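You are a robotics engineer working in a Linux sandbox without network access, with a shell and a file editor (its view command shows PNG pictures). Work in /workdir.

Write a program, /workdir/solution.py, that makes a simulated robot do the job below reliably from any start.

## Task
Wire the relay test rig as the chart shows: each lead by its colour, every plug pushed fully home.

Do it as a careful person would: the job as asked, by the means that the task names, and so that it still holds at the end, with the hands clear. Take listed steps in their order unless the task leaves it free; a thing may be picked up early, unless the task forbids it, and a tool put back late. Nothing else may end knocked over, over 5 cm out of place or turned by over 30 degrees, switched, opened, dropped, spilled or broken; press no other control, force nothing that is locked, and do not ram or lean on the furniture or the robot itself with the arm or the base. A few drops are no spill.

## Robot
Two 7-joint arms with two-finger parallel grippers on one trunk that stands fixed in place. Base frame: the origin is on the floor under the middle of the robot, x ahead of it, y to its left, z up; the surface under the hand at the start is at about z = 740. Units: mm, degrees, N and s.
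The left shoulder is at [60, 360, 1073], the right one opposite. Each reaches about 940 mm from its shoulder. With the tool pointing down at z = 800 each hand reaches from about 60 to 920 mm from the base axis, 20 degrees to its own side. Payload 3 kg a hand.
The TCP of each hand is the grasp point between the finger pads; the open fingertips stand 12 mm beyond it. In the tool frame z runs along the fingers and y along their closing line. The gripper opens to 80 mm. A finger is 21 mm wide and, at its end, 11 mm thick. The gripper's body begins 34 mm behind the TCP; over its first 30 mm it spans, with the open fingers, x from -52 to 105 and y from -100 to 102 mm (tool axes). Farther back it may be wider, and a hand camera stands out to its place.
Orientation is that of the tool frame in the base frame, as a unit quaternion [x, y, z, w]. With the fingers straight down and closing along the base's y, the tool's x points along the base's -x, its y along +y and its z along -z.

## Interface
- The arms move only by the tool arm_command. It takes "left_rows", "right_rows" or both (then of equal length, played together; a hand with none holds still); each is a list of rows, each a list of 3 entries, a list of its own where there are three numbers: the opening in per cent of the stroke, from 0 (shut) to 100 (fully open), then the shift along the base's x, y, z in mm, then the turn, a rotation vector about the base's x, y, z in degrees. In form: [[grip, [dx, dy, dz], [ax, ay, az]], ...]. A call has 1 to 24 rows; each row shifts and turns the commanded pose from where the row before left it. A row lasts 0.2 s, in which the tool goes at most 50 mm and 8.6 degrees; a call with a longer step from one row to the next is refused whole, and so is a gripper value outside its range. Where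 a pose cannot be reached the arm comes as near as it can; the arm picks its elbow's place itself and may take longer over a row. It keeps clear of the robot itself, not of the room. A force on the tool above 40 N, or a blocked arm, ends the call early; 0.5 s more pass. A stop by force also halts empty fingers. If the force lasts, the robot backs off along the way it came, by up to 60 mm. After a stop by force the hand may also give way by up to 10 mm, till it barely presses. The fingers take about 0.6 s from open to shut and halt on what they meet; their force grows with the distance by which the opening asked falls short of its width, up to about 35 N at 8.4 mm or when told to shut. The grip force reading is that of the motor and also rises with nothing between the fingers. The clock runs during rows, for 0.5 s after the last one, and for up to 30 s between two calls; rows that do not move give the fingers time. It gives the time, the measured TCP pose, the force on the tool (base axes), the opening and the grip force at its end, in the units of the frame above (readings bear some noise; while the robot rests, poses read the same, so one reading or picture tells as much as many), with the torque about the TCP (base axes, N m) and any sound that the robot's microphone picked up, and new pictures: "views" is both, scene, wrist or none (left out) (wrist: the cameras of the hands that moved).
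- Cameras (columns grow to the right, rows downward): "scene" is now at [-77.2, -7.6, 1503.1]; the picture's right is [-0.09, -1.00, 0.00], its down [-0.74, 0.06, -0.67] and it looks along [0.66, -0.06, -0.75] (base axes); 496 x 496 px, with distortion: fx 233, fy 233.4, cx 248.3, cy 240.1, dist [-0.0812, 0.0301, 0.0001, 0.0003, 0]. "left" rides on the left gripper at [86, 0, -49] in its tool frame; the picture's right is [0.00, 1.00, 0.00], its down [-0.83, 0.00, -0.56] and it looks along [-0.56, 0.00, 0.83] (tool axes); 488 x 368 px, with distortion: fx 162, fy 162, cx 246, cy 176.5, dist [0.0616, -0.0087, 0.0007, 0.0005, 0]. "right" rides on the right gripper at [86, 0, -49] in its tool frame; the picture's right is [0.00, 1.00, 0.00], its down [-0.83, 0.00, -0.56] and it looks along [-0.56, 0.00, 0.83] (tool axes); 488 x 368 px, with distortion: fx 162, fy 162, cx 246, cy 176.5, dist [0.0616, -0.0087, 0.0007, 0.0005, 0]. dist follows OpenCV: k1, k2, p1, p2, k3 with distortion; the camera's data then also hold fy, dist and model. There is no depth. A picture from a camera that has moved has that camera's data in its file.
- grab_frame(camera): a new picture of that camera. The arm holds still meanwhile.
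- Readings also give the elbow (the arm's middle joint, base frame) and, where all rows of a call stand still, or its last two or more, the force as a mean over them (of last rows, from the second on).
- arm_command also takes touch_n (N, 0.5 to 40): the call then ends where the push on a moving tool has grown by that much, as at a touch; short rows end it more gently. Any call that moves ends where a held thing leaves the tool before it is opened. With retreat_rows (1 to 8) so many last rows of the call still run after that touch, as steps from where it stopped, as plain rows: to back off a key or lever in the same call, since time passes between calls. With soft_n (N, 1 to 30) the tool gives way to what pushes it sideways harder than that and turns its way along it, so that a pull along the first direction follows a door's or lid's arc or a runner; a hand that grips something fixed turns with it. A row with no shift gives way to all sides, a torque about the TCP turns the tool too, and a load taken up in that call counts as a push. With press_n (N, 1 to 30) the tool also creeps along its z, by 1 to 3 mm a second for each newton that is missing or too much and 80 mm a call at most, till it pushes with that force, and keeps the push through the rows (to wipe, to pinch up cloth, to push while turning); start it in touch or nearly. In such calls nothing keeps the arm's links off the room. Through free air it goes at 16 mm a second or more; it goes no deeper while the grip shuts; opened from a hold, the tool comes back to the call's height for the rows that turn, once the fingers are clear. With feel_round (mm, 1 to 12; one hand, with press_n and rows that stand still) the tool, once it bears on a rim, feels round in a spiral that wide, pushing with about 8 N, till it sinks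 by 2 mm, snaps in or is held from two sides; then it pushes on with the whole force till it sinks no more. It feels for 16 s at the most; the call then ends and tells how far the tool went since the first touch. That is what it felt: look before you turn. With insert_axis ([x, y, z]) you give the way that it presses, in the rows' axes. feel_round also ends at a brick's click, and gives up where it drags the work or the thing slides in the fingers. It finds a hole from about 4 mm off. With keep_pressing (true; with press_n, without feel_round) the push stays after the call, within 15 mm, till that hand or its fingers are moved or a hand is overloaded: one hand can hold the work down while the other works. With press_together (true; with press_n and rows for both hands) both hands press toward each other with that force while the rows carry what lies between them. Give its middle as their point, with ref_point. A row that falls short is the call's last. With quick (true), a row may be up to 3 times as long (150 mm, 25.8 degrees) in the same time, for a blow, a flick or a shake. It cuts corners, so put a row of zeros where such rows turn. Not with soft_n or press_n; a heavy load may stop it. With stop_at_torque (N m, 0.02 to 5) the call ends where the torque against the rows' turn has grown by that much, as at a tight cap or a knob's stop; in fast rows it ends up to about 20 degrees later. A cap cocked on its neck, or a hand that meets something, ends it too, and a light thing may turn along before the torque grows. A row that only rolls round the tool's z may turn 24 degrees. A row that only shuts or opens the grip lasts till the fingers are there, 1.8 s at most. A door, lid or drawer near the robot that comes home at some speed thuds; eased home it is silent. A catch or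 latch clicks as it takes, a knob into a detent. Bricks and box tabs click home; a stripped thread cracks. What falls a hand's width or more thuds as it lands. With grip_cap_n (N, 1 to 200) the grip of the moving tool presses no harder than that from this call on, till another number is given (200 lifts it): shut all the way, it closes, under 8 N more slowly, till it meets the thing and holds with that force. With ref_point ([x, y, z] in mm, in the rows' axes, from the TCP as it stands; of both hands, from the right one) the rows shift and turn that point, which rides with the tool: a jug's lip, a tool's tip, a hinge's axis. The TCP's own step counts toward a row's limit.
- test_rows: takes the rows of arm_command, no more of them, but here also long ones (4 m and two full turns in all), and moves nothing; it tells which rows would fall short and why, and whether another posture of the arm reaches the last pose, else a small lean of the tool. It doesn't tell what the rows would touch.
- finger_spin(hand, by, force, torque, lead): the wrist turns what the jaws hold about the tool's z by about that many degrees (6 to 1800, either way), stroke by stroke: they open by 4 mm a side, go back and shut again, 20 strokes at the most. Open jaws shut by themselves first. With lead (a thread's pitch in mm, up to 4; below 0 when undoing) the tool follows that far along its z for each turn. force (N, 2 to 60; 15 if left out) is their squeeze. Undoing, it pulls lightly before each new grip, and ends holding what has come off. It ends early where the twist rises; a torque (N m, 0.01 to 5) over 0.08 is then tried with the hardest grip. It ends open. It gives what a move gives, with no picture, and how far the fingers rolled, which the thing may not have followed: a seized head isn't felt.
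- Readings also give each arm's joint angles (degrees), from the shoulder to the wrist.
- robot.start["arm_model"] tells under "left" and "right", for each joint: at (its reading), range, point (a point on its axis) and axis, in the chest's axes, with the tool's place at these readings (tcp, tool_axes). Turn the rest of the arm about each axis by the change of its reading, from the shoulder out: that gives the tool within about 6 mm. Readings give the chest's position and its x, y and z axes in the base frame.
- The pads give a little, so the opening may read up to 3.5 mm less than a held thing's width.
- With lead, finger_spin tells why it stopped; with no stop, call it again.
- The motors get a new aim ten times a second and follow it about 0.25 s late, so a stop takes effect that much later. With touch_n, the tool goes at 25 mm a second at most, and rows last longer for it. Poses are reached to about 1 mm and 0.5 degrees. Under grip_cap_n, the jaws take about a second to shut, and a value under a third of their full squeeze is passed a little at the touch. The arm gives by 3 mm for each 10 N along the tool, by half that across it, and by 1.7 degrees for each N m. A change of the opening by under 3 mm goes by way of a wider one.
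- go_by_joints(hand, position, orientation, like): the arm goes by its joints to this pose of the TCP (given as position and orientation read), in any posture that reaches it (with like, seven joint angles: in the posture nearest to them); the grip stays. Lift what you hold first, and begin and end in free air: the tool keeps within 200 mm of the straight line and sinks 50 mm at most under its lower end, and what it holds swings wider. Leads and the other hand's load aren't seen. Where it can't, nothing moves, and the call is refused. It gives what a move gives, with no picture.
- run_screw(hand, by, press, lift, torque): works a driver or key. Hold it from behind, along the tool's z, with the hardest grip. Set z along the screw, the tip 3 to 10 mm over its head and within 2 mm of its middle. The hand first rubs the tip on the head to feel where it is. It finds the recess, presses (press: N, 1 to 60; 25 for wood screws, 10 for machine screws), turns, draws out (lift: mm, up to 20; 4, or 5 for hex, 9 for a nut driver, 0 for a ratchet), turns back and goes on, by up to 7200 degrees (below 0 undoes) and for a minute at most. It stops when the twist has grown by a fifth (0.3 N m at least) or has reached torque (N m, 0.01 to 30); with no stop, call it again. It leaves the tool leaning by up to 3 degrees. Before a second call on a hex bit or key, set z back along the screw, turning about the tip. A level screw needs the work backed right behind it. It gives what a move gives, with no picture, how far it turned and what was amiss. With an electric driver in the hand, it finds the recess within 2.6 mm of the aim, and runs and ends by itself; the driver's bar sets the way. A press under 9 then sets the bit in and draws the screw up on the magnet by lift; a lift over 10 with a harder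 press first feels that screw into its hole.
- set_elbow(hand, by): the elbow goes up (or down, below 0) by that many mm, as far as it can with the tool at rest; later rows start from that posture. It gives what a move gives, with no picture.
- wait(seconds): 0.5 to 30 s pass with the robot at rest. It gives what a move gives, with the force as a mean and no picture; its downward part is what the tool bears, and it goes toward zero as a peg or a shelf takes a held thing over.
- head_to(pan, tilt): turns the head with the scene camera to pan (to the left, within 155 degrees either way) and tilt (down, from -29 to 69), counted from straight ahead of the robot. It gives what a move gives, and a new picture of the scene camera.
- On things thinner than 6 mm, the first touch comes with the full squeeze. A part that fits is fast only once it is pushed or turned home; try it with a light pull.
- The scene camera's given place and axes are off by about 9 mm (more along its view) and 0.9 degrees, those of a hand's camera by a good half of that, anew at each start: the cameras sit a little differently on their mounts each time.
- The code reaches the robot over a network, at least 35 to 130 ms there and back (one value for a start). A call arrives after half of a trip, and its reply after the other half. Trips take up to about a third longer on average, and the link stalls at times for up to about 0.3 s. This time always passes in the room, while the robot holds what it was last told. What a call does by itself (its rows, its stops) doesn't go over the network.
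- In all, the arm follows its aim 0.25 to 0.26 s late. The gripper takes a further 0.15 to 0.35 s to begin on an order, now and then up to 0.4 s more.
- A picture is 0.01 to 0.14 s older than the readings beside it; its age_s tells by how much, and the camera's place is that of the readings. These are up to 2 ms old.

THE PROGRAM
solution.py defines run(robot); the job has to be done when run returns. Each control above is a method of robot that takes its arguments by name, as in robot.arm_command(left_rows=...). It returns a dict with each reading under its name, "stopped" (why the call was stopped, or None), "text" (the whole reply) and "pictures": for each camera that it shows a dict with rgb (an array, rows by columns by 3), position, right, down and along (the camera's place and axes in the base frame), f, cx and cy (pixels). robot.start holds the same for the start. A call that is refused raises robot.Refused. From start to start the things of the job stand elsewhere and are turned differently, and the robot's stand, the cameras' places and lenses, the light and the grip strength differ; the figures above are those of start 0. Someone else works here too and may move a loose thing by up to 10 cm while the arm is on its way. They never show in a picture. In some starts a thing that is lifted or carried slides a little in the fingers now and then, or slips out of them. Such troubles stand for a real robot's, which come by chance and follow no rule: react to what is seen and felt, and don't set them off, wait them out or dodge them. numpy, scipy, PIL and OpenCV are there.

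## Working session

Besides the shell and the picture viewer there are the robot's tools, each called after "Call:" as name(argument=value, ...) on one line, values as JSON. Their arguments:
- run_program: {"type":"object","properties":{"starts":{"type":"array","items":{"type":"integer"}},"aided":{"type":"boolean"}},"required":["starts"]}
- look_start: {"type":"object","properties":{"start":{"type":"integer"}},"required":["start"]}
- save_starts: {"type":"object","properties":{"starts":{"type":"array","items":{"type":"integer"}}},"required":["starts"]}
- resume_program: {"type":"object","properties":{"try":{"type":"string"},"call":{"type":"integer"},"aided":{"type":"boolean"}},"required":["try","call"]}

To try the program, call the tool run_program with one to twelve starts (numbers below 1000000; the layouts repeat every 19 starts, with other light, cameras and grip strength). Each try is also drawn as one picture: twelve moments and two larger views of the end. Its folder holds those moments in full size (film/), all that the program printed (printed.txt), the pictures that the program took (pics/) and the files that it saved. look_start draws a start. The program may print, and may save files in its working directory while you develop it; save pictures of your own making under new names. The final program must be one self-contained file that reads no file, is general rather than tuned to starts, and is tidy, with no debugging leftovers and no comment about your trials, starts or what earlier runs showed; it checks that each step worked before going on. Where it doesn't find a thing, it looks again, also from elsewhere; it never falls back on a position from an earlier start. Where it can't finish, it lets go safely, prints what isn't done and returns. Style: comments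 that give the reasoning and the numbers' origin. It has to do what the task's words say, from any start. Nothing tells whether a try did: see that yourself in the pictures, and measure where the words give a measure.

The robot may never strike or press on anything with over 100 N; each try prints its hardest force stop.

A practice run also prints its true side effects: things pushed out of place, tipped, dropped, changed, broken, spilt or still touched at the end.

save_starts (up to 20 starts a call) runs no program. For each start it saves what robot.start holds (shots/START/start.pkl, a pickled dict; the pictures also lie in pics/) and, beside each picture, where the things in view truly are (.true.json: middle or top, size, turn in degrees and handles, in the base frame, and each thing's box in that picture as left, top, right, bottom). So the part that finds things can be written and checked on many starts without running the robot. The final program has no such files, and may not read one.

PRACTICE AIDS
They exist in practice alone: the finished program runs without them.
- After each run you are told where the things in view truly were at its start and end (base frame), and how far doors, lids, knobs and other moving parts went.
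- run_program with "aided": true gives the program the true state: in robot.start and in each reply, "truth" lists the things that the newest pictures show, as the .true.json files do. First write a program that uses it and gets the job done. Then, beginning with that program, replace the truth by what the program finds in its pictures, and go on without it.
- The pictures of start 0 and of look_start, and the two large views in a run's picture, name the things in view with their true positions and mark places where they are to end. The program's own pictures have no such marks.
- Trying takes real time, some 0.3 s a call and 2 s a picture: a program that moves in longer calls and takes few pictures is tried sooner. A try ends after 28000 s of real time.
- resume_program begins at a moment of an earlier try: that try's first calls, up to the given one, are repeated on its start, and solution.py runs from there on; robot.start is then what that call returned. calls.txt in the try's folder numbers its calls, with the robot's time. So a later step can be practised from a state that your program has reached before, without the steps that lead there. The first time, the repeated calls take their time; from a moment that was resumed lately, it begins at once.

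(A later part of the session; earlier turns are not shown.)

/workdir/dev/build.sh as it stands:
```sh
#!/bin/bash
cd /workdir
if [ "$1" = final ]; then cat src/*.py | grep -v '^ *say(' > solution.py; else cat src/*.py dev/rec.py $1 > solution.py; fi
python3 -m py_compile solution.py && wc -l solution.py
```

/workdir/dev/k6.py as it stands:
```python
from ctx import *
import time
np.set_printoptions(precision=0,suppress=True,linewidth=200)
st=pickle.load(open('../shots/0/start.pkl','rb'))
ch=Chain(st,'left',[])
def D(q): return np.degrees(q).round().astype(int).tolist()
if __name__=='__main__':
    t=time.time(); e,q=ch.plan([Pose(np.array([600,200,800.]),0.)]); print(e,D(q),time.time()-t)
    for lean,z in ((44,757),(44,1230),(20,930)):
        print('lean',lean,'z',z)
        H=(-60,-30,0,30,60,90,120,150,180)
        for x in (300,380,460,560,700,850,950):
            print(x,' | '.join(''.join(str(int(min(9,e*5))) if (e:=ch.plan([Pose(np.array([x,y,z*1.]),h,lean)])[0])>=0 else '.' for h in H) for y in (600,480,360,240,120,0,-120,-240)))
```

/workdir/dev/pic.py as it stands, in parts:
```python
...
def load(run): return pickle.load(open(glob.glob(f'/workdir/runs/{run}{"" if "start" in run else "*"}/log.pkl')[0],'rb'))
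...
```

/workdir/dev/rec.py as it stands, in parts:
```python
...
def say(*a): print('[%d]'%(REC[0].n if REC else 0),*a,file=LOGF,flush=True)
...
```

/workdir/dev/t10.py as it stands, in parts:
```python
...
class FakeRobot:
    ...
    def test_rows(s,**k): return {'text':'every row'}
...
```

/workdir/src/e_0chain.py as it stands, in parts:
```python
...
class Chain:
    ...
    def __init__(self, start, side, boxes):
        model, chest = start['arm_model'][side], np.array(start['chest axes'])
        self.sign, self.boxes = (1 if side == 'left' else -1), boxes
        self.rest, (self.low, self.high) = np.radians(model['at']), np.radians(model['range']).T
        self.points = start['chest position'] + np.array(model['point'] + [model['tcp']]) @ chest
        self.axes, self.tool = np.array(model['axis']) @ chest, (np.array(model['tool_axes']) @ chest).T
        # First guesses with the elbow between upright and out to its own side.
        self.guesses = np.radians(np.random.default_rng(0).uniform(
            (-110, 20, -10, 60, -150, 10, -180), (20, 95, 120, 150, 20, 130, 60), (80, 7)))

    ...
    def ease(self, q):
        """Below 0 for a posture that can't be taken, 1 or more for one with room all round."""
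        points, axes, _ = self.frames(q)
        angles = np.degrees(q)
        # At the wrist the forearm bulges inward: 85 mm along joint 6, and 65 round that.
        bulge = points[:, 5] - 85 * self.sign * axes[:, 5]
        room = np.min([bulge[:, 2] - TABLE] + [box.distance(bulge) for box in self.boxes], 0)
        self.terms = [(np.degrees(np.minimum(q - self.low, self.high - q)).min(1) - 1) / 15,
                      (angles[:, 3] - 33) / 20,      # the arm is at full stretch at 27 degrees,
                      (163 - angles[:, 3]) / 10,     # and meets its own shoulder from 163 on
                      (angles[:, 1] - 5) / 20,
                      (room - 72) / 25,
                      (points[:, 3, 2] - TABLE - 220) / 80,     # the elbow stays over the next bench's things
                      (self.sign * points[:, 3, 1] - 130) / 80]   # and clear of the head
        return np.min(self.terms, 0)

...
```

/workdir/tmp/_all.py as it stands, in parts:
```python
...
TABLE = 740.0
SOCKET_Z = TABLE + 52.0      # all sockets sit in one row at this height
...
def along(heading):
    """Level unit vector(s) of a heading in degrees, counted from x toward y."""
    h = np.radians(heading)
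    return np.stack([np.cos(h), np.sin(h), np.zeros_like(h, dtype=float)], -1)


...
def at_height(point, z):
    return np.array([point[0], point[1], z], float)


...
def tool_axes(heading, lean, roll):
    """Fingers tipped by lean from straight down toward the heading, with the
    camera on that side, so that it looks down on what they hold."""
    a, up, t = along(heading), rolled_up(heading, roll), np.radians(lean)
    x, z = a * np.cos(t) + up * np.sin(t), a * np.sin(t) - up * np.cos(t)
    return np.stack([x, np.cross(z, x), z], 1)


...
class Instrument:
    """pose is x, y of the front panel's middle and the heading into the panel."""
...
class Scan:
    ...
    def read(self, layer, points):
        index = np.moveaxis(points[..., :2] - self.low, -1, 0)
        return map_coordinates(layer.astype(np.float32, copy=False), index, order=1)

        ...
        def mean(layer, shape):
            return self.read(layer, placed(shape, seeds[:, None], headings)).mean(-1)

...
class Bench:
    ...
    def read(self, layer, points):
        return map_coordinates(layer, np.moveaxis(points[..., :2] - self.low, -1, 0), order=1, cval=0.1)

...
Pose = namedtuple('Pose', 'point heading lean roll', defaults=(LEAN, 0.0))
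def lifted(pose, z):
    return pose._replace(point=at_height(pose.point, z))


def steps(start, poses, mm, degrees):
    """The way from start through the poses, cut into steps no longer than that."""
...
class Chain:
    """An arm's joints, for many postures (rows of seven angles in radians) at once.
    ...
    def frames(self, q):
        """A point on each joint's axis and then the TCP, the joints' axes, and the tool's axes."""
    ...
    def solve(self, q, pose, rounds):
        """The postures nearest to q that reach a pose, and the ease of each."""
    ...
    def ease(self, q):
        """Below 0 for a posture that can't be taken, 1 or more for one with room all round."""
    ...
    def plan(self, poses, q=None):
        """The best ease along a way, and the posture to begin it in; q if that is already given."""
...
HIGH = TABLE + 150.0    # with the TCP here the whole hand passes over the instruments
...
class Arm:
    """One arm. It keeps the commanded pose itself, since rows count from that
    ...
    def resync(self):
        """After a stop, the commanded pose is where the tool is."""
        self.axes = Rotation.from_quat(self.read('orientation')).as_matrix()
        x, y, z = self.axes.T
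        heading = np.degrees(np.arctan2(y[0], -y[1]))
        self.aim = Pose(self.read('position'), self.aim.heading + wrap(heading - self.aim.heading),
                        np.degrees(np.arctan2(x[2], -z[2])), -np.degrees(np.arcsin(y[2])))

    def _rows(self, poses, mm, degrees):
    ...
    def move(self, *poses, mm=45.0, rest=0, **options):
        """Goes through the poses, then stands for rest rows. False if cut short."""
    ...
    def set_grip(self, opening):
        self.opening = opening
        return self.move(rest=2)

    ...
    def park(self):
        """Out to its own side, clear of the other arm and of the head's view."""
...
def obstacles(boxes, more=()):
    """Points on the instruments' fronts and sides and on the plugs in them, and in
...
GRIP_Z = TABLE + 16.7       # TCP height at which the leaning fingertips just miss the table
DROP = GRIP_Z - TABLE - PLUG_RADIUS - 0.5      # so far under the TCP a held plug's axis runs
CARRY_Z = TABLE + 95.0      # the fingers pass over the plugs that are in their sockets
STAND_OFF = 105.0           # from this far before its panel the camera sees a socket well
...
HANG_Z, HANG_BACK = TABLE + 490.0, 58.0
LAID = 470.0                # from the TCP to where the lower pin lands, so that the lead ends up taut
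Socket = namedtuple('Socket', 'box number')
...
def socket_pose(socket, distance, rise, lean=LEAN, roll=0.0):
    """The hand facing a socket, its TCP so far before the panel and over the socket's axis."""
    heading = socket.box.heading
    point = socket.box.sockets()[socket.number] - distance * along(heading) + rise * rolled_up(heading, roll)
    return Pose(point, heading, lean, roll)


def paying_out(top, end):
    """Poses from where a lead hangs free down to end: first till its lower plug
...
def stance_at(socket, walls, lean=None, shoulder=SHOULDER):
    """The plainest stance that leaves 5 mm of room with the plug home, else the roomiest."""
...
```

```bash
cd /workdir/dev && cat > k7.py <<'E'
from k6 import *
P=pickle.load(open('../tmp/poses.pkl','rb')); 
def layout(i):
    p=P[i]; 
    if isinstance(p,dict): return [Instrument(n,p[n]) for n in ('jig','supply','meter')]
    return [Instrument(n,a) for n,a in zip(('jig','supply','meter'),p)]
N='lim j4lo j4hi j2 bulge elz ely'.split()
def why(ch,poses,q):
    best=(9,)
    for pose in [poses[0]]+steps(poses[0],poses[1:],50.,12.):
        q,e=ch.solve(q.reshape(1,7),pose,4)
        if e[0]<best[0]: t=np.array(ch.terms)[:,0]; best=(e[0],N[t.argmin()] if t.min()<e[0]+1e-6 else 'ik',pose.point,round(pose.heading),D(q[0]))
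    return best
if __name__=='__main__':
  print(P[0])
  for i in range(19):
    B=layout(i); out=[]
    for side,ss in (('left',[(1,0),(1,1),(1,2),(0,0),(0,2)]),('right',[(0,4),(0,5),(2,1),(2,2)])):
        ch=Chain(st,side,B)
        for b,k in ss:
            s=Socket(B[b],k); stn=stance_at(s,obstacles(B))
            way=[socket_pose(s,STAND_OFF,CARRY_Z-SOCKET_Z,stn.lean),socket_pose(s,70,DROP,stn.lean,stn.roll),socket_pose(s,25,DROP,stn.lean,stn.roll),socket_pose(s,70,HIGH-SOCKET_Z,stn.lean,stn.roll)]
            e,q=ch.plan(way); out.append('%.1f'%e+(str(why(ch,way,q)[1:]) if e<0.35 else ''))
    print(i,B[1].pose,*out)
E
python3 k7.py
```

```text
[array([602.,  38.,  -4.]), array([578., 272.,  -2.]), array([ 564., -192.,   -7.])]
0 [578. 272.  -2.] 0.6 0.7 0.8 1.5 2.0 2.0 2.0 0.9 0.5
1 [644. 210.  12.] 1.6 2.0 2.0 2.0 2.0 1.7 1.5 1.4 1.1
2 [700. 254.   4.] 1.5 0.3('lim', array([630., 253., 802.]), 4, [-73, 88, 67, 131, -159, 45, -76]) 0.1('lim', array([633., 209., 801.]), 4, [-64, 82, 66, 128, -161, 43, -62]) 1.9 2.0 2.0 2.0 1.5 1.3
3 [723. 201.   1.] 1.7 1.9 2.0 2.0 2.0 2.0 2.0 1.7 1.5
4 [588. 252.   8.] 0.7 0.9 0.9 1.3 2.0 2.0 1.9 0.8 0.7
5 [589. 266.   2.] 0.8 0.9 1.0 1.6 2.0 2.0 2.0 0.9 0.6
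6 [638. 205.  15.] 1.6 2.0 2.0 2.0 2.0 1.6 1.3 1.3 1.1
7 [594.  97.  10.] 1.7 2.0 2.0 2.0 2.0 1.6 1.3 0.8 0.7
8 [536. 121.  -3.] 0.5 0.8 1.2 2.0 2.0 0.7 0.4 -6.5('ik', array([ 455., -341.,  890.]), -8, [-61, -11, 68, 155, -164, 13, 8]) -0.8('ik', array([ 449., -385.,  890.]), -8, [-58, -10, 59, 157, -164, 15, 16])
9 [519. 200.   3.] -3.0('j2', array([447., 241., 890.]), 3, [-57, -14, 78, 153, -151, 12, -3]) 0.1('j4hi', array([414., 194., 835.]), 3, [-61, 33, 81, 162, -133, 53, -45]) 0.5 1.4 2.0 0.9 0.6 0.1('j4hi', array([ 442., -238.,  835.]), -13, [-60, 27, 77, 162, -134, 57, -35]) -0.7('j2', array([ 466., -290.,  890.]), -13, [-60, -9, 71, 154, -139, 15, -17])
10 [594. 319.   1.] 0.7 0.8 0.9 1.4 2.0 2.0 2.0 1.2 0.8
11 [531. 221.   7.] -1.9('j2', array([456., 256., 890.]), 7, [-61, -13, 78, 153, -145, 12, -9]) 0.2('j4hi', array([427., 207., 835.]), 7, [-61, 32, 79, 161, -130, 53, -43]) 0.5 1.1 2.0 1.1 0.6 0.1('j4hi', array([ 440., -236.,  835.]), -7, [-61, 25, 76, 162, -140, 52, -34]) -0.5('j2', array([ 469., -285.,  890.]), -7, [-46, -4, 56, 153, -146, 16, -18])
12 [574. 258.   5.] 0.5 0.7 0.9 1.2 2.0 2.0 1.6 1.0 0.8
13 [714. 203.   6.] 1.8 2.0 2.0 2.0 2.0 2.0 1.6 1.7 1.5
14 [750. 256.   2.] 1.7 1.8 2.0 2.0 2.0 2.0 2.0 2.0 2.0
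15 [570. 268.  -5.] 0.5 0.6 0.7 1.6 2.0 2.0 2.0 1.4 0.9
16 [548. 206.   8.] 0.2('j4hi', array([438., 236., 835.]), 8, [-67, 31, 79, 161, -134, 50, -44]) 0.5 0.3('lim', array([529., 162., 801.]), 8, [-36, 39, 53, 143, -159, 48, -9]) 1.3 2.0 0.9 0.6 -0.5('j2', array([ 461., -252.,  890.]), -5, [-41, -5, 56, 154, -140, 17, -21]) -3.0('j2', array([ 457., -297.,  890.]), -5, [-62, -12, 74, 154, -163, 12, 4])
17 [559. 100.  -0.] 1.0 1.2 1.4 2.0 2.0 0.2('j4hi', array([ 415., -177.,  835.]), 0, [-58, 33, 79, 161, -133, 52, -45]) -0.5('j2', array([ 450., -216.,  890.]), 0, [-38, -5, 58, 154, -141, 16, -21]) 0.1('lim', array([ 472., -350.,  802.]), 0, [-80, 39, 64, 154, -161, 37, -55]) 0.1('lim', array([ 472., -395.,  802.]), 0, [-96, 54, 65, 154, -161, 36, -76])
18 [578. 262.  -3.] 0.6 0.7 0.8 1.2 2.0 2.0 1.5 0.8 1.2
```

```bash
cd /workdir/dev && cat > e15.py <<'E'

def _run(robot):
    import re
    arm=Arm(robot,'left'); ch=Chain(robot.start,'left',[]); rng=np.random.default_rng(robot.start['head pan, tilt'][0].__hash__()%1000); out=[]; J=[]
    Arm(robot,'right').park()
    for trial in range(45):
        pose=Pose(np.array([rng.uniform(380,560),rng.uniform(100,520),rng.uniform(960,1100)]),rng.uniform(-20,100))
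        q,e=ch.solve(ch.guesses,pose,25); ok=np.flatnonzero(e>0.2)
        if not len(ok): continue
        like=np.degrees(q[rng.choice(ok)]); q0=arm.read('joint angles'); t0=arm.reply['time']
        try: arm.reply=robot.r.go_by_joints(hand='left',position=pose.point.tolist(),orientation=Rotation.from_matrix(tool_axes(*pose[1:])).as_quat().tolist(),like=like.tolist())
        except robot.Refused as ex:
            J.append((q0,like,None,str(ex),0)); continue
        J.append((q0,like,arm.read('joint angles'),arm.reply['text'][:200],arm.reply['time']-t0))
        arm.resync()
        for k in range(8):
            end=Pose(np.array([rng.uniform(280,460),rng.uniform(150,520),rng.uniform(760,900)]),pose.heading+rng.uniform(-40,40),rng.choice([20,44,44,50]))
            way=steps(arm.aim,[end],14.,4.)[:24]
            rows=arm._rows(way,1000.,90.)[:24]
            out.append((arm.read('joint angles'),arm.aim._asdict(),[w._asdict() for w in way],robot.r.test_rows(left_rows=rows)['text']))
    pickle.dump((out,J),open('probe.pkl','wb'))
E
cd .. && dev/build.sh dev/e15.py
```

```text
1535 solution.py
```

Call:
run_program(starts=[14,13], aided=true)

```text
start 14: the program ran to its end; ended at 98 s after 256 calls; force stops 0; side effects: none; picture: runs/023_start14/film.png
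truly, at the start (base frame, mm): red test lead middle [578.0, -70.0, 743.0]; red banana plug middle [539.0, 159.0, 747.0], turned 117.0 degrees; red banana plug middle [578.0, -306.0, 746.0], turned 13.0 degrees; blue test lead middle [586.0, 155.0, 743.0]; blue banana plug middle [588.0, 390.0, 746.0], turned -151.0 degrees; blue banana plug middle [646.0, -65.0, 747.0], turned -56.0 degrees; green test lead middle [619.0, -9.0, 742.0]; green banana plug middle [628.0, 229.0, 746.0], turned -159.0 degrees; green banana plug middle [609.0, -245.0, 746.0], turned 133.0 degrees; yellow test lead middle [660.0, -9.0, 742.0]; yellow banana plug middle [673.0, 227.0, 746.0], turned -154.0 degrees; yellow banana plug middle [647.0, -246.0, 746.0], turned 104.0 degrees; black test lead middle [729.0, 69.0, 742.0]; black banana plug middle [723.0, 306.0, 746.0], turned -19.0 degrees; black banana plug middle [737.0, -167.0, 746.0], turned 15.0 degrees; milliohm meter middle [890.0, -221.0, 802.0], turned -90.0 degrees
truly, at the end (base frame, mm): red test lead middle [578.0, -70.0, 743.0]; red banana plug middle [539.0, 159.0, 747.0], turned 117.0 degrees; red banana plug middle [578.0, -306.0, 746.0], turned 13.0 degrees; blue test lead middle [586.0, 155.0, 743.0]; blue banana plug middle [588.0, 390.0, 746.0], turned -151.0 degrees; blue banana plug middle [646.0, -65.0, 747.0], turned -56.0 degrees; green test lead middle [619.0, -9.0, 742.0]; green banana plug middle [628.0, 229.0, 746.0], turned -159.0 degrees; green banana plug middle [609.0, -245.0, 746.0], turned 133.0 degrees; yellow test lead middle [660.0, -9.0, 742.0]; yellow banana plug middle [673.0, 227.0, 746.0], turned -154.0 degrees; yellow banana plug middle [647.0, -246.0, 746.0], turned 104.0 degrees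; black test lead middle [729.0, 69.0, 742.0]; black banana plug middle [723.0, 306.0, 746.0], turned -19.0 degrees; black banana plug middle [737.0, -167.0, 746.0], turned 15.0 degrees; bench supply middle [845.0, 259.0, 802.0], turned -88.0 degrees

start 13: the program ran to its end; ended at 105 s after 301 calls; force stops 0; side effects: none; picture: runs/023_start13/film.png
truly, at the start (base frame, mm): red test lead middle [496.0, 14.0, 742.0]; red banana plug middle [484.0, 251.0, 746.0], turned -152.0 degrees; red banana plug middle [508.0, -223.0, 746.0], turned 36.0 degrees; blue test lead middle [589.0, 123.0, 742.0]; blue banana plug middle [639.0, 355.0, 746.0], turned -18.0 degrees; blue banana plug middle [541.0, -109.0, 746.0], turned 10.0 degrees; green test lead middle [596.0, -78.0, 742.0]; green banana plug middle [610.0, 159.0, 746.0], turned -14.0 degrees; green banana plug middle [580.0, -314.0, 746.0], turned 136.0 degrees; yellow test lead middle [621.0, 0.0, 742.0]; yellow banana plug middle [616.0, 237.0, 746.0], turned -144.0 degrees; yellow banana plug middle [627.0, -237.0, 746.0], turned 111.0 degrees; black test lead middle [683.0, 29.0, 742.0]; black banana plug middle [668.0, 265.0, 746.0], turned -17.0 degrees; black banana plug middle [702.0, -207.0, 746.0], turned 17.0 degrees; bench supply middle [810.0, 212.0, 802.0], turned -85.0 degrees
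truly, at the end (base frame, mm): red test lead middle [496.0, 14.0, 742.0]; red banana plug middle [484.0, 251.0, 746.0], turned -152.0 degrees; red banana plug middle [508.0, -223.0, 746.0], turned 36.0 degrees; blue test lead middle [589.0, 123.0, 742.0]; blue banana plug middle [639.0, 355.0, 746.0], turned -18.0 degrees; blue banana plug middle [541.0, -109.0, 746.0], turned 10.0 degrees; green test lead middle [596.0, -78.0, 742.0]; green banana plug middle [610.0, 159.0, 746.0], turned -14.0 degrees; green banana plug middle [580.0, -314.0, 746.0], turned 136.0 degrees; yellow test lead middle [621.0, 0.0, 742.0]; yellow banana plug middle [616.0, 237.0, 746.0], turned -144.0 degrees; yellow banana plug middle [627.0, -237.0, 746.0], turned 111.0 degrees; black test lead middle [683.0, 29.0, 742.0]; black banana plug middle [668.0, 265.0, 746.0], turned -17.0 degrees; black banana plug middle [702.0, -207.0, 746.0], turned 17.0 degrees; bench supply middle [810.0, 212.0, 802.0], turned -85.0 degrees
```

```bash
cd /workdir/dev && cat > k8.py <<'E'
from k6 import *
from collections import Counter
O=[];J=[]
for s in (13,14):
    o,j=pickle.load(open(f'../runs/023_start{s}/probe.pkl','rb')); O+=o; J+=j
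if __name__=='__main__':
  print(len(J),Counter(j[3][:60] if j[2] is None else 'ok' for j in J))
  print('miss like',np.percentile([np.abs(j[1]-j[2]).max() for j in J if j[2] is not None],[10,50,90,100]), 'time',np.percentile([j[4] for j in J if j[2] is not None],[10,50,90,100]))
  for q0,like,q1,text,dt in J:
    Q=np.radians(q0+np.linspace(0,1,30)[:,None]*(like-q0)); p=ch.frames(Q)[0][:,7]; u=(p[-1]-p[0]); u/=np.linalg.norm(u); d=p-p[0]; dev=np.linalg.norm(d-np.clip(d@u,0,np.linalg.norm(p[-1]-p[0]))[:,None]*u,axis=1).max(); sink=min(p[0,2],p[-1,2])-p[:,2].min()
    if q1 is None or dev>180 or sink>45: print('REF' if q1 is None else 'ok ',q0,like,'dev %.0f sink %.0f minease %.1f t %.1f'%(dev,sink,ch.ease(Q).min(),dt))
X=[];Y=[];agree=Counter()
for q0,aim,way,text in O:
    m=re.search(r'\(row (\d+): ([^;]*)',text); bad=int(m.group(1)) if m else 99; why=m.group(2) if m else 'ok'
    q=np.radians([q0]); first=99
    for n,w in enumerate(way,1):
        q,e=ch.solve(q,Pose(**w),4); t=np.array(ch.terms)[:,0]
        if t[0]<0 and first==99: first=n
        if n<bad and t[0]>0: X.append(q[0]);Y.append(0)
        if n==bad and 'joint' not in why and t[0]>0: X.append(q[0]);Y.append(1 if 'body' in why else 2)
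        if n==bad: break
    agree[(why[:30],'joint-lim foreseen' if first<=bad+1 and first<99 else 'no')]+=1
X=np.array(X);Y=np.array(Y); pickle.dump((X,Y),open('../tmp/XY.pkl','wb'))
print(agree,Counter(Y))
E
python3 k8.py
```

```text
61 Counter({'ok': 61})
miss like [1. 3. 6. 8.] time [ 2.  3.  4. 12.]
ok  [ -98.   84.  103.  151. -109.   60. -128.] [-43.  21.  86. 119. -53.  96. -38.] dev 92 sink 88 minease 0.8 t 4.0
ok  [  5. -24.   8. 131.   3.  72.  12.] [-73.  89. 123. 156. -89. 138. -44.] dev 201 sink 166 minease -1.4 t 11.8
ok  [ -98.   67.  101.  151. -115.   65.  -95.] [-35.  28.  81. 126. -67.  87. -39.] dev 56 sink 46 minease 1.2 t 3.3
Counter({('ok', 'no'): 329, ("the arm would meet the robot's", 'joint-lim foreseen'): 51, ('ok', 'joint-lim foreseen'): 43, ("the arm would meet the robot's", 'no'): 42, ('joint 4, 5 at its end (1 is at', 'joint-lim foreseen'): 6, ('joint 3, 4 at its end (1 is at', 'joint-lim foreseen'): 5, ('joint 5 at its end (1 is at th', 'joint-lim foreseen'): 5, ('joint 3, 4, 5 at its end (1 is', 'joint-lim foreseen'): 2, ('joint 1, 4 at its end (1 is at', 'joint-lim foreseen'): 2, ('joint 3, 5 at its end (1 is at', 'no'): 1, ('joint 3, 5 at its end (1 is at', 'joint-lim foreseen'): 1, ('joint 4 at its end (1 is at th', 'joint-lim foreseen'): 1}) Counter({0: 8637, 1: 42})
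```

```bash
cd /workdir/dev && cat > k9.py <<'E'
from k6 import *
X,Y=pickle.load(open('../tmp/XY.pkl','rb')); Dd=pickle.load(open('../tmp/J.pkl','rb'))
Z=[(np.radians(d[4]),3 if 'body' in d[6] else 4 if ('limit' in d[6] and d[4][1]<0) else 0) for d in Dd if d[3]=='left' and (not d[6] or 'body' in d[6] or 'limit' in d[6])]
X=np.r_[X,[z[0] for z in Z]]; Y=np.r_[Y,[z[1] for z in Z]]
P,A,T=ch.frames(X); S=np.array([60,360,1073.])
def col(p): d=p-S; return np.hypot(np.hypot(d[:,0],d[:,1]),np.maximum(d[:,2],0))
W=P[:,5]; bulge=W-85*A[:,5]; motor=P[:,7]-250*T[:,:,2]; 
palm=[P[:,7]-70*T[:,:,2]+s*80*T[:,:,1] for s in (1,-1)]
F={'W':col(W),'bulge':col(bulge),'motor':col(motor),'palm':np.minimum(*map(col,palm)),'j4':-np.degrees(X[:,3]),'j6':np.degrees(X[:,5])}
for s in (1,-1): F['b%d'%s]=np.linalg.norm(bulge-(S+s*70*A[:,1]),axis=1); F['w%d'%s]=np.linalg.norm(W-(S+s*70*A[:,1]),axis=1)
for k,v in F.items(): print(k,'ok',np.percentile(v[Y==0],[0,0.2,1,3]),'test',np.percentile(v[Y==1],[0,25,50,75,90,100]),'blocked',np.percentile(v[Y==3],[0,50,100]),'force',np.percentile(v[Y==4],[0,50,100]))
for i in np.flatnonzero(Y==1)[np.argsort(-F['bulge'][Y==1])][:14]: print(D(X[i]),{k:int(v[i]) for k,v in F.items()})
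E
python3 k9.py
```

```text
W ok [183. 214. 223. 231.] test [203. 221. 227. 235. 244. 275.] blocked [256. 271. 284.] force [313. 320. 323.]
bulge ok [101. 143. 154. 163.] test [130. 146. 155. 171. 186. 258.] blocked [176. 188. 203.] force [233. 258. 280.]
motor ok [151. 174. 196. 221.] test [153. 217. 259. 267. 284. 291.] blocked [259. 295. 308.] force [242. 277. 303.]
palm ok [158. 190. 212. 225.] test [174. 238. 268. 291. 315. 343.] blocked [212. 229. 267.] force [257. 267. 278.]
j4 ok [-174. -173. -172. -170.] test [-173. -172. -171. -170. -168. -163.] blocked [-166. -163. -161.] force [-153. -152. -151.]
j6 ok [-33. -24.  -7.   8.] test [ -2.  34.  70.  80.  94. 116.] blocked [32. 37. 44.] force [20. 26. 27.]
b1 ok [158. 199. 208. 224.] test [197. 210. 227. 241. 273. 333.] blocked [237. 259. 275.] force [308. 332. 357.]
w1 ok [194. 274. 283. 293.] test [276. 287. 290. 304. 312. 345.] blocked [305. 335. 349.] force [379. 387. 396.]
b-1 ok [ 89.  98. 107. 120.] test [ 90. 103. 106. 124. 153. 198.] blocked [146. 150. 157.] force [212. 229. 233.]
w-1 ok [152. 155. 163. 177.] test [155. 164. 169. 174. 184. 206.] blocked [211. 221. 231.] force [287. 294. 302.]
[-137, 40, 96, 163, -163, -2, -84] {'W': 275, 'bulge': 257, 'motor': 183, 'palm': 238, 'j4': -162, 'j6': -1, 'b1': 333, 'w1': 344, 'b-1': 197, 'w-1': 206}
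[-126, 38, 106, 168, -154, 16, -70] {'W': 244, 'bulge': 218, 'motor': 163, 'palm': 288, 'j4': -168, 'j6': 16, 'b1': 292, 'w1': 310, 'b-1': 156, 'w-1': 179}
[-113, 44, 98, 163, -93, 22, -139] {'W': 275, 'bulge': 198, 'motor': 285, 'palm': 342, 'j4': -162, 'j6': 22, 'b1': 267, 'w1': 344, 'b-1': 133, 'w-1': 206}
[-121, 48, 95, 171, -151, 24, -84] {'W': 230, 'bulge': 190, 'motor': 160, 'palm': 291, 'j4': -170, 'j6': 24, 'b1': 273, 'w1': 299, 'b-1': 145, 'w-1': 163}
[-126, 53, 78, 169, -156, 31, -89] {'W': 233, 'bulge': 186, 'motor': 168, 'palm': 290, 'j4': -168, 'j6': 30, 'b1': 285, 'w1': 310, 'b-1': 172, 'w-1': 176}
[-109, 47, 85, 172, -161, 37, -71] {'W': 219, 'bulge': 185, 'motor': 153, 'palm': 297, 'j4': -171, 'j6': 37, 'b1': 277, 'w1': 293, 'b-1': 159, 'w-1': 158}
[-138, 50, 88, 171, -148, 29, -89] {'W': 228, 'bulge': 179, 'motor': 168, 'palm': 295, 'j4': -170, 'j6': 28, 'b1': 267, 'w1': 300, 'b-1': 145, 'w-1': 163}
[-141, 53, 84, 169, -140, 17, -115] {'W': 239, 'bulge': 178, 'motor': 181, 'palm': 272, 'j4': -168, 'j6': 16, 'b1': 267, 'w1': 312, 'b-1': 147, 'w-1': 176}
[-132, 75, 101, 170, -122, 72, -90] {'W': 234, 'bulge': 172, 'motor': 247, 'palm': 327, 'j4': -170, 'j6': 72, 'b1': 241, 'w1': 302, 'b-1': 112, 'w-1': 168}
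[-125, 81, 111, 168, -98, 80, -99] {'W': 246, 'bulge': 171, 'motor': 284, 'palm': 315, 'j4': -168, 'j6': 79, 'b1': 236, 'w1': 311, 'b-1': 113, 'w-1': 184}
[-103, 98, 103, 169, -112, 116, -70] {'W': 239, 'bulge': 171, 'motor': 290, 'palm': 270, 'j4': -169, 'j6': 115, 'b1': 238, 'w1': 306, 'b-1': 108, 'w-1': 173}
[-144, 34, 112, 168, -89, 38, -81] {'W': 247, 'bulge': 170, 'motor': 274, 'palm': 283, 'j4': -167, 'j6': 37, 'b1': 234, 'w1': 312, 'b-1': 115, 'w-1': 185}
[-118, 67, 108, 171, -114, 87, -66] {'W': 230, 'bulge': 164, 'motor': 262, 'palm': 286, 'j4': -170, 'j6': 86, 'b1': 230, 'w1': 296, 'b-1': 103, 'w-1': 167}
[-117, 55, 111, 170, -107, 76, -59] {'W': 234, 'bulge': 163, 'motor': 263, 'palm': 275, 'j4': -170, 'j6': 76, 'b1': 229, 'w1': 300, 'b-1': 104, 'w-1': 173}
```

```bash
cd /workdir/dev && cat >> k9.py <<'E'
print('---'); n=len(X)-len(Z); real=np.arange(len(X))>=n; bs=np.linalg.norm(bulge-S,axis=1)
print('blocked',bs[Y==3]); o=np.flatnonzero(real&(Y==0)); o=o[np.argsort(bs[o])]; 
for i in o[:400:25]: print(D(X[i]),int(bs[i]),P[i,7])
q=np.radians([[-61,33,81,162,-133,53,-45],[-67,31,79,161,-134,50,-44]]); P,A,T=ch.frames(q); print(np.linalg.norm(P[:,5]-85*A[:,5]-S,axis=1))
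E
python3 k9.py | sed -n '/---/,$p'; grep -B3 -A1 "near the robot's body" ../runs/022_start18/q.txt | cut -c1-200 | head -20
```

```text
---
blocked [196. 195. 204. 199. 198. 192. 184. 213. 210. 190. 202. 202.]
[-161, 26, 158, 173, -78, 29, -70] 144 [387. 360. 915.]
[-155, 54, 135, 172, -65, 57, -89] 158 [356. 459. 970.]
[-136, 36, 135, 172, -68, 38, -91] 159 [388. 323. 930.]
[-137, 35, 136, 172, -67, 37, -92] 159 [388. 323. 929.]
[-136, 36, 136, 171, -68, 38, -92] 160 [389. 324. 930.]
[-141, 34, 135, 171, -69, 34, -95] 161 [395. 346. 927.]
[-138, 35, 134, 171, -69, 36, -94] 163 [396. 340. 929.]
[-138, 35, 134, 171, -68, 36, -94] 164 [397. 339. 931.]
[-138, 35, 134, 170, -68, 36, -95] 164 [397. 342. 930.]
[-133, 48, 136, 171, -64, 51, -96] 167 [386. 325. 970.]
[-145, 33, 132, 170, -69, 33, -102] 169 [407. 382. 931.]
[-144, 33, 131, 169, -70, 33, -101] 170 [407. 382. 930.]
[-134, 48, 133, 170, -65, 49, -98] 171 [396. 343. 969.]
[-134, 47, 134, 169, -65, 50, -98] 174 [397. 340. 971.]
[-133, 47, 134, 169, -65, 49, -98] 175 [398. 339. 970.]
[-134, 47, 133, 169, -65, 49, -98] 175 [399. 342. 970.]
[232. 239.]
[623]   spot [396.4 386.1 756.7] 60.0 cost 0.4
[628]   down [-0.4  0.2 -0.5] [ 0.2  0.3 -0.6]
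[629]   shut 12.7 34.2 [ 0.  -0.1 -0.2] [-0.4  0.2 -0.5]
[631]     ! arm_command stopped in row 6 (left hand): the arm was blocked (arm near the robot's body); the commanded pose is now the m []
[631]   carried False [-116.1    0.   127.3  164.7  -83.6   43.5  -22.5]
[634]   SETBACK
[635]     ! arm_command stopped in row 4 (left hand): the arm was blocked (arm near the robot's body); the commanded pose is now the m []
[638]     ! arm_command stopped in row 1 (left hand): the arm was blocked (arm near the robot's body); the commanded pose is now the m []
[656]   hidden {'red<gre': 6.0}
```

```bash
cd /workdir && python3 - <<'E'
s=open('src/e_0chain.py').read()
s=s.replace("(-110, 20, -10, 60, -150, 10, -180), (20, 95, 120, 150, 20, 130, 60), (80, 7)","(-120, 15, -110, 60, -150, -10, -190), (110, 95, 120, 150, 150, 130, 100), (300, 7)")
s=s.replace("(163 - angles[:, 3]) / 10","(166 - angles[:, 3]) / 10").replace("(angles[:, 1] - 5) / 20","(angles[:, 1] - 8) / 15")
s=s.replace("(self.sign * points[:, 3, 1] - 130) / 80]","(np.linalg.norm(points[:, 3, :2] - (-77, 0), axis=1) - 220) / 60]")
open('src/e_0chain.py','w').write(s)
E
cd dev && python3 k6.py | head -9; sed -i "s/if e<0.35 else/if e<0.5 else/; s/way=\[socket_pose(s,STAND/way=[socket_pose(s,STAND/" k7.py; python3 k7.py | sed -n '4p;10,13p;18,19p'
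```

```text
1.6886857434710199 [-38, 43, 51, 130, -138, 39, -57] 0.09403491020202637
lean 44 z 757
300 968117699 | 371.26489 | 60..02689 | 2..137999 | 114699999 | 079999999 | 399999999 | 799961.49
380 988.59999 | 782.76999 | 74.447999 | 7.2579999 | 5.6899999 | 259999999 | 499999999 | 89994...6
460 999189999 | 993299999 | 86.689999 | 923899999 | 819999999 | 649999999 | 599997249 | 9999.....
560 999399999 | 994599999 | 992999999 | 954999999 | 939999999 | 959999648 | 99998.... | 9994.....
700 9999999.. | 99899994. | 99699993. | 9989996.. | 999998... | 99998.... | 9696..... | 23.......
850 .7767.... | 699990... | 99899.... | 99796.... | 7767..... | 253...... | ......... | .........
950 ......... | ......... | ......... | ......... | ......... | ......... | ......... | .........
2 [700. 254.   4.] 1.5 0.3('lim', array([630., 253., 802.]), 4, [-72, 85, 67, 130, -159, 44, -73]) 0.1('lim', array([633., 209., 801.]), 4, [-66, 85, 67, 128, -161, 44, -64]) 1.9 2.0 2.0 2.0 1.5 1.3
8 [536. 121.  -3.] 0.8 1.1 1.5 2.0 2.0 1.0 0.7 -2.5('j4hi', array([ 420., -336.,  835.]), -8, [-94, 28, 83, 166, -152, 40, -45]) -0.9('j4hi', array([ 414., -381.,  835.]), -8, [-104, 31, 82, 166, -159, 35, -49])
9 [519. 200.   3.] 0.0('j4hi', array([412., 239., 835.]), 3, [-74, 33, 83, 166, -140, 50, -47]) 0.4('j4hi', array([414., 194., 835.]), 3, [-61, 31, 80, 162, -133, 52, -44]) 0.8 1.6 2.0 1.2 0.9 0.4('j4hi', array([ 442., -238.,  835.]), -13, [-60, 27, 77, 162, -134, 57, -35]) 0.2('j4hi', array([ 432., -282.,  835.]), -13, [-78, 32, 82, 164, -137, 51, -45])
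10 [594. 319.   1.] 0.7 0.8 1.0 1.6 2.0 2.0 2.0 1.5 1.1
11 [531. 221.   7.] 0.1('j4hi', array([421., 252., 835.]), 7, [-75, 33, 82, 165, -137, 51, -46]) 0.6 0.8 1.4 2.0 1.3 0.9 0.4('j4hi', array([ 440., -236.,  835.]), -7, [-62, 26, 77, 162, -140, 53, -35]) 0.3('j4hi', array([ 434., -280.,  835.]), -7, [-79, 31, 81, 163, -142, 46, -46])
16 [548. 206.   8.] 0.5('j4hi', array([438., 236., 835.]), 8, [-67, 31, 79, 161, -134, 51, -45]) 0.6 0.3('lim', array([529., 162., 801.]), 8, [-37, 39, 54, 143, -159, 48, -10]) 1.5 2.0 1.2 0.9 0.2('j4hi', array([ 426., -249.,  835.]), -5, [-73, 31, 81, 164, -139, 48, -45]) 0.0('j4hi', array([ 422., -294.,  835.]), -5, [-86, 34, 82, 166, -147, 45, -50])
17 [559. 100.  -0.] 1.3 1.2 1.5 2.0 2.0 0.5 0.3('j4hi', array([ 415., -217.,  835.]), 0, [-68, 31, 81, 163, -139, 48, -45]) 0.3('lim', array([ 472., -350.,  802.]), 0, [-88, 50, 66, 156, -159, 41, -68]) 0.3('j4hi', array([ 437., -395.,  835.]), 0, [91, 36, -78, 163, 155, 38, 56])
```

```bash
cd /workdir/dev && cat > k10.py <<'E'
from k7 import *
rng=np.random.default_rng(1)
def hung(ch,m,pose,landing,end,headings=(30.,60.,90.,0.)):
    start=lifted(pose,GRIP_Z+30); top=at_height((m[0]-120,start.point[1]),HANG_Z)
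    for h in ch.sign*np.array(headings):
        rise=paying_out(start._replace(point=top),start)[::-1]
        yield [lifted(pose,HIGH),pose]+rise+paying_out(Pose(at_height(landing+HANG_BACK*along(h),HANG_Z),h),end)
for i in (16,8,9,0,6,13,14):
    B=layout(i); m=np.r_[np.mean([b.pose[:2] for b in B],0),0]
    for side in ('left','right'):
        ch=Chain(st,side,B); s=ch.sign; out=[]
        for k in range(2):
            pose=Pose(at_height(m+(rng.uniform(-220,-110),s*rng.uniform(130,350),0),GRIP_Z),s*rng.uniform(70,110))
            lane=rng.choice([440,530]); y=m[1]+s*lane
            for x in np.arange(m[0]+350,m[0]+100,-15):
                end=Pose(np.array([x,y,GRIP_Z]),15.*s); e0=ch.plan([end])[0]
                if e0>0.6: break
            landing=at_height((max(x-LAID,m[0]-205),y),TABLE)
            R=[(ch.plan(w),w) for w in hung(ch,m,pose,landing,end)]; (e,q),w=max(R,key=lambda r:r[0][0])
            out.append('stow%d %s%s'%(x-m[0],' '.join('%.1f'%r[0][0] for r in R),why(ch,w,q)[1:] if e<0.3 else ''))
            so=Socket(B[0],1 if s>0 else 4); e1=socket_pose(so,STAND_OFF,CARRY_Z-SOCKET_Z); landing=np.array([m[0]-195,e1.point[1]+350*s,TABLE])
            R=[(ch.plan(w+[socket_pose(so,25,DROP)]),w+[socket_pose(so,25,DROP)]) for w in hung(ch,m,end,landing,e1)]; (e,q),w=max(R,key=lambda r:r[0][0])
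            out.append('plug %s%s'%(' '.join('%.1f'%r[0][0] for r in R),why(ch,w,q)[1:] if e<0.3 else ''))
        print(i,side[0],m[:2],' | '.join(out))
E
time python3 k10.py
```

```text
16 l [531. -26.] stow350 -0.1 -2.5 -0.1 -0.1('ik', array([881., 504., 757.]), 15, [-51, 99, 76, 66, -131, 39, -127]) | plug -0.1 -9.7 -0.0 -0.2('ik', array([ 347.,  441., 1230.]), 79, [-146, 56, 164, 146, -52, 101, -77]) | stow350 -3.1 -0.1 -1.6 -0.0('ik', array([881., 504., 757.]), 15, [-51, 99, 76, 66, -131, 39, -127]) | plug -0.1 -9.7 -0.0 -0.2('ik', array([ 347.,  441., 1230.]), 79, [-146, 56, 164, 146, -52, 101, -77])
16 r [531. -26.] stow350 -0.0 -0.1 -2.6 -5.9('ik', array([ 881., -556.,  757.]), -15, [-52, 99, 76, 61, -126, 35, -135]) | plug -0.1 -0.3 -0.1 -0.1('ik', array([ 336., -504., 1230.]), -90, [-159, 54, 164, 146, -53, 98, -79]) | stow350 -4.6 -0.0 -0.0 -1.4('ik', array([ 881., -556.,  757.]), -15, [-53, 99, 76, 61, -126, 35, -135]) | plug -0.1 -0.3 -0.1 -0.1('ik', array([ 336., -504., 1230.]), -90, [-159, 54, 164, 146, -53, 98, -79])
8 l [ 537. -114.] stow350 -3.6 -0.1 0.2 -0.0('lim', array([887., 326., 757.]), 15, [-36, 95, 70, 68, -132, 46, -108]) | plug -0.8 -0.7 -0.1 0.2('lim', array([887., 326., 757.]), 15, [-37, 95, 70, 68, -132, 46, -108]) | stow350 -0.2 -4.3 0.1 -0.1('lim', array([887., 326., 757.]), 15, [-37, 96, 72, 68, -133, 47, -109]) | plug -0.8 -0.7 -0.1 0.2('lim', array([887., 326., 757.]), 15, [-37, 95, 70, 68, -132, 46, -108])
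8 r [ 537. -114.] stow335 -0.1 -0.1 -2.4 -1.9('ik', array([ 872., -644.,  757.]), -15, [-54, 99, 77, 53, -115, 30, -149]) | plug -0.0 -0.1 -0.0 -0.2('ik', array([ 385., -614., 1230.]), -47, [-164, 64, 145, 149, -65, 60, -126]) | stow335 -0.0 -0.0 -5.2 -2.5('ik', array([ 872., -644.,  757.]), -15, [-54, 99, 77, 53, -115, 30, -149]) | plug -0.0 -0.1 -0.0 -0.2('ik', array([ 385., -614., 1230.]), -47, [-164, 64, 145, 149, -65, 60, -126])
9 l [527. -32.] stow350 -0.1 -6.4 0.2 -3.0('lim', array([877., 408., 757.]), 15, [-45, 95, 70, 71, -132, 42, -113]) | plug -0.0 -0.5 -0.1 -0.1('j2', array([489.,  24., 802.]), 4, [-99, -35, 139, 128, -101, 13, -26]) | stow350 -0.0 -0.0 0.1 -4.6('lim', array([877., 408., 757.]), 15, [-46, 97, 71, 71, -133, 43, -114]) | plug -0.0 -0.5 -0.1 -0.1('j2', array([489.,  24., 802.]), 4, [-99, -35, 139, 128, -101, 13, -26])
9 r [527. -32.] stow320 -6.8 -1.1 -0.1 -8.4('ik', array([ 847., -562.,  757.]), -15, [-61, 99, 75, 72, -130, 37, -130]) | plug -0.1 -0.1 -4.5 -0.1('j2', array([499., -96., 802.]), 4, [-121, -26, 155, 133, -137, 19, -10]) | stow350 -0.1 -0.1 -4.5 -2.3('ik', array([ 877., -472.,  757.]), -15, [-51, 99, 76, 69, -134, 42, -123]) | plug -0.0 -0.0 -0.0 -0.0('j2', array([499., -96., 802.]), 4, [-116, -27, 150, 132, -139, 17, -7])
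0 l [581.  39.] stow320 -0.1 -0.3 -0.1 -2.2('ik', array([901., 569., 757.]), 15, [-46, 99, 77, 50, -119, 32, -142]) | plug -0.2 -0.2 -0.1 -0.2('ik', array([ 386.,  513., 1230.]), 90, [-161, 44, 164, 140, -53, 92, -79]) | stow320 -0.0 -0.1 -11.6 -0.0('ik', array([901., 569., 757.]), 15, [-46, 99, 78, 50, -120, 33, -142]) | plug -0.2 -0.2 -0.1 -0.2('ik', array([ 386.,  513., 1230.]), 90, [-161, 44, 164, 140, -53, 92, -79])
0 r [581.  39.] stow335 -0.1 -6.2 -15.5 -0.8('ik', array([ 916., -491.,  757.]), -15, [-41, 99, 78, 51, -125, 36, -133]) | plug -0.1 -0.1 -0.1 -0.0('j2', array([573., -20., 802.]), -4, [-113, -40, 145, 116, -99, 10, -35]) | stow335 -1.0 -14.2 -0.9 -0.1('ik', array([ 916., -401.,  757.]), -15, [-37, 99, 78, 56, -132, 42, -123]) | plug -0.6 -0.6 -0.1 0.0('lim', array([ 916., -401.,  757.]), -15, [-35, 98, 70, 54, -124, 38, -120])
6 l [642. -36.] stow260 -0.0 -0.1 0.2 -0.1('lim', array([902., 404., 757.]), 15, [-38, 95, 68, 61, -126, 38, -116]) | plug 0.1 -0.8 -0.1 0.3 | stow260 -0.0 -5.0 0.1 -0.0('lim', array([902., 404., 757.]), 15, [-39, 97, 70, 61, -128, 40, -117]) | plug 0.1 -0.8 -0.1 0.3
6 r [642. -36.] stow245 -7.8 0.1 0.4 -0.1 | plug 0.3 -3.8 -0.9 0.5 | stow245 -4.9 -5.3 0.1 -0.0('lim', array([ 887., -476.,  757.]), -15, [-47, 97, 70, 64, -126, 36, -122]) | plug 0.3 -3.8 -0.9 0.5
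13 l [730. -32.] stow184 -8.9 -1.2 0.1 -0.1('lim', array([915., 498., 757.]), 15, [-38, 97, 65, 48, -113, 30, -132]) | plug -0.1 -0.5 -0.1 0.1('lim', array([915., 498., 757.]), 15, [-37, 96, 63, 47, -110, 29, -131]) | stow169 0.2 0.3 0.5 0.0 | plug 0.5 0.3 0.1 0.6
13 r [730. -32.] stow154 0.2 0.5 0.5 -0.0 | plug 0.5 0.4 0.1 0.6 | stow184 -22.3 -15.6 -8.3 -1.6('ik', array([ 915., -562.,  757.]), -15, [-40, 99, 77, 42, -114, 31, -145]) | plug -0.4 -0.3 -0.2 -0.7('j2', array([724., -87., 802.]), 5, [-139, -52, 152, 88, -119, -4, -33])
14 l [766.  19.] stow125 0.4 0.4 0.4 0.2 | plug 0.5 0.4 0.2 0.6 | stow125 0.4 0.5 0.6 0.2 | plug 0.5 0.4 0.2 0.6
14 r [766.  19.] stow155 -9.1 -0.0 0.0 -14.8('lim', array([ 921., -511.,  757.]), -15, [-35, 97, 62, 42, -105, 28, -137]) | plug -7.5 -0.2 -0.3 0.2('lim', array([ 921., -511.,  757.]), -15, [-33, 95, 56, 41, -99, 25, -136]) | stow140 0.4 0.5 0.6 0.3 | plug 0.5 0.4 0.2 0.6
real	2m11.811s
user	2m9.876s
sys	0m0.200s
```

```bash
cd /workdir/dev && cat > e16.py <<'E'

def _run(robot):
    arm=Arm(robot,'left'); ch=Chain(robot.start,'left',[]); arm.set_grip(10.)
    for pose in (Pose(np.array([450,450,1230.]),60.),Pose(np.array([380,330,1230.]),80.),Pose(np.array([880,500,830.]),15.),Pose(np.array([460,230,850.]),0.),Pose(np.array([480,200,790.]),90.)):
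        q,e=ch.solve(ch.guesses,lifted(pose,max(950,pose.point[2])),25); like=np.degrees(q[np.argmax(e*(q[:,2]>0.3))])
        arm.reply=robot.go_by_joints(hand='left',position=lifted(pose,max(950,pose.point[2])).point.tolist(),orientation=Rotation.from_matrix(tool_axes(*pose[1:])).as_quat().tolist(),like=like.tolist()); arm.resync()
        arm.move(pose,rest=2); say('at',arm.read('position'),arm.read('joint angles'),arm.read('elbow'))
        for by in (40,-15,-60,200,-100,-300,100):
            t=arm.reply['time']; arm.reply=robot.set_elbow(hand='left',by=by)
            say(by,'%.1f'%(arm.reply['time']-t),arm.read('position'),arm.read('joint angles'),arm.read('elbow'),ch.frames(np.radians([arm.read('joint angles')]))[0][0,3],arm.read('grip_width'),arm.reply['stopped'],arm.reply['text'].split('\n')[0][:150])
            if pose.point[2]<900 and by==200: break
        arm.move(rest=2); say('after',arm.read('position'),arm.read('joint angles'))
        arm.move(lifted(pose,max(950,pose.point[2])))
E
cd .. && dev/build.sh dev/e16.py
```

```text
1527 solution.py
```

Call:
run_program(starts=[14], aided=true)

```text
start 14: the program ran to its end; ended at 76 s after 47 calls; force stops 0; side effects: none; picture: runs/024_start14/film.png
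truly, at the start (base frame, mm): red test lead middle [578.0, -70.0, 743.0]; red banana plug middle [539.0, 159.0, 747.0], turned 117.0 degrees; red banana plug middle [578.0, -306.0, 746.0], turned 13.0 degrees; blue test lead middle [586.0, 155.0, 743.0]; blue banana plug middle [588.0, 390.0, 746.0], turned -151.0 degrees; blue banana plug middle [646.0, -65.0, 747.0], turned -56.0 degrees; green test lead middle [619.0, -9.0, 742.0]; green banana plug middle [628.0, 229.0, 746.0], turned -159.0 degrees; green banana plug middle [609.0, -245.0, 746.0], turned 133.0 degrees; yellow test lead middle [660.0, -9.0, 742.0]; yellow banana plug middle [673.0, 227.0, 746.0], turned -154.0 degrees; yellow banana plug middle [647.0, -246.0, 746.0], turned 104.0 degrees; black test lead middle [729.0, 69.0, 742.0]; black banana plug middle [723.0, 306.0, 746.0], turned -19.0 degrees; black banana plug middle [737.0, -167.0, 746.0], turned 15.0 degrees; milliohm meter middle [890.0, -221.0, 802.0], turned -90.0 degrees
truly, at the end (base frame, mm): red test lead middle [578.0, -70.0, 743.0]; red banana plug middle [539.0, 159.0, 747.0], turned 117.0 degrees; red banana plug middle [578.0, -306.0, 746.0], turned 13.0 degrees; blue test lead middle [586.0, 155.0, 743.0]; blue banana plug middle [588.0, 390.0, 746.0], turned -151.0 degrees; blue banana plug middle [646.0, -65.0, 747.0], turned -56.0 degrees; green test lead middle [619.0, -9.0, 742.0]; green banana plug middle [628.0, 229.0, 746.0], turned -159.0 degrees; green banana plug middle [609.0, -245.0, 746.0], turned 133.0 degrees; yellow test lead middle [660.0, -9.0, 742.0]; yellow banana plug middle [673.0, 227.0, 746.0], turned -154.0 degrees; yellow banana plug middle [647.0, -246.0, 746.0], turned 104.0 degrees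; black test lead middle [729.0, 69.0, 742.0]; black banana plug middle [723.0, 306.0, 746.0], turned -19.0 degrees; black banana plug middle [737.0, -167.0, 746.0], turned 15.0 degrees; milliohm meter middle [890.0, -221.0, 802.0], turned -90.0 degrees
```

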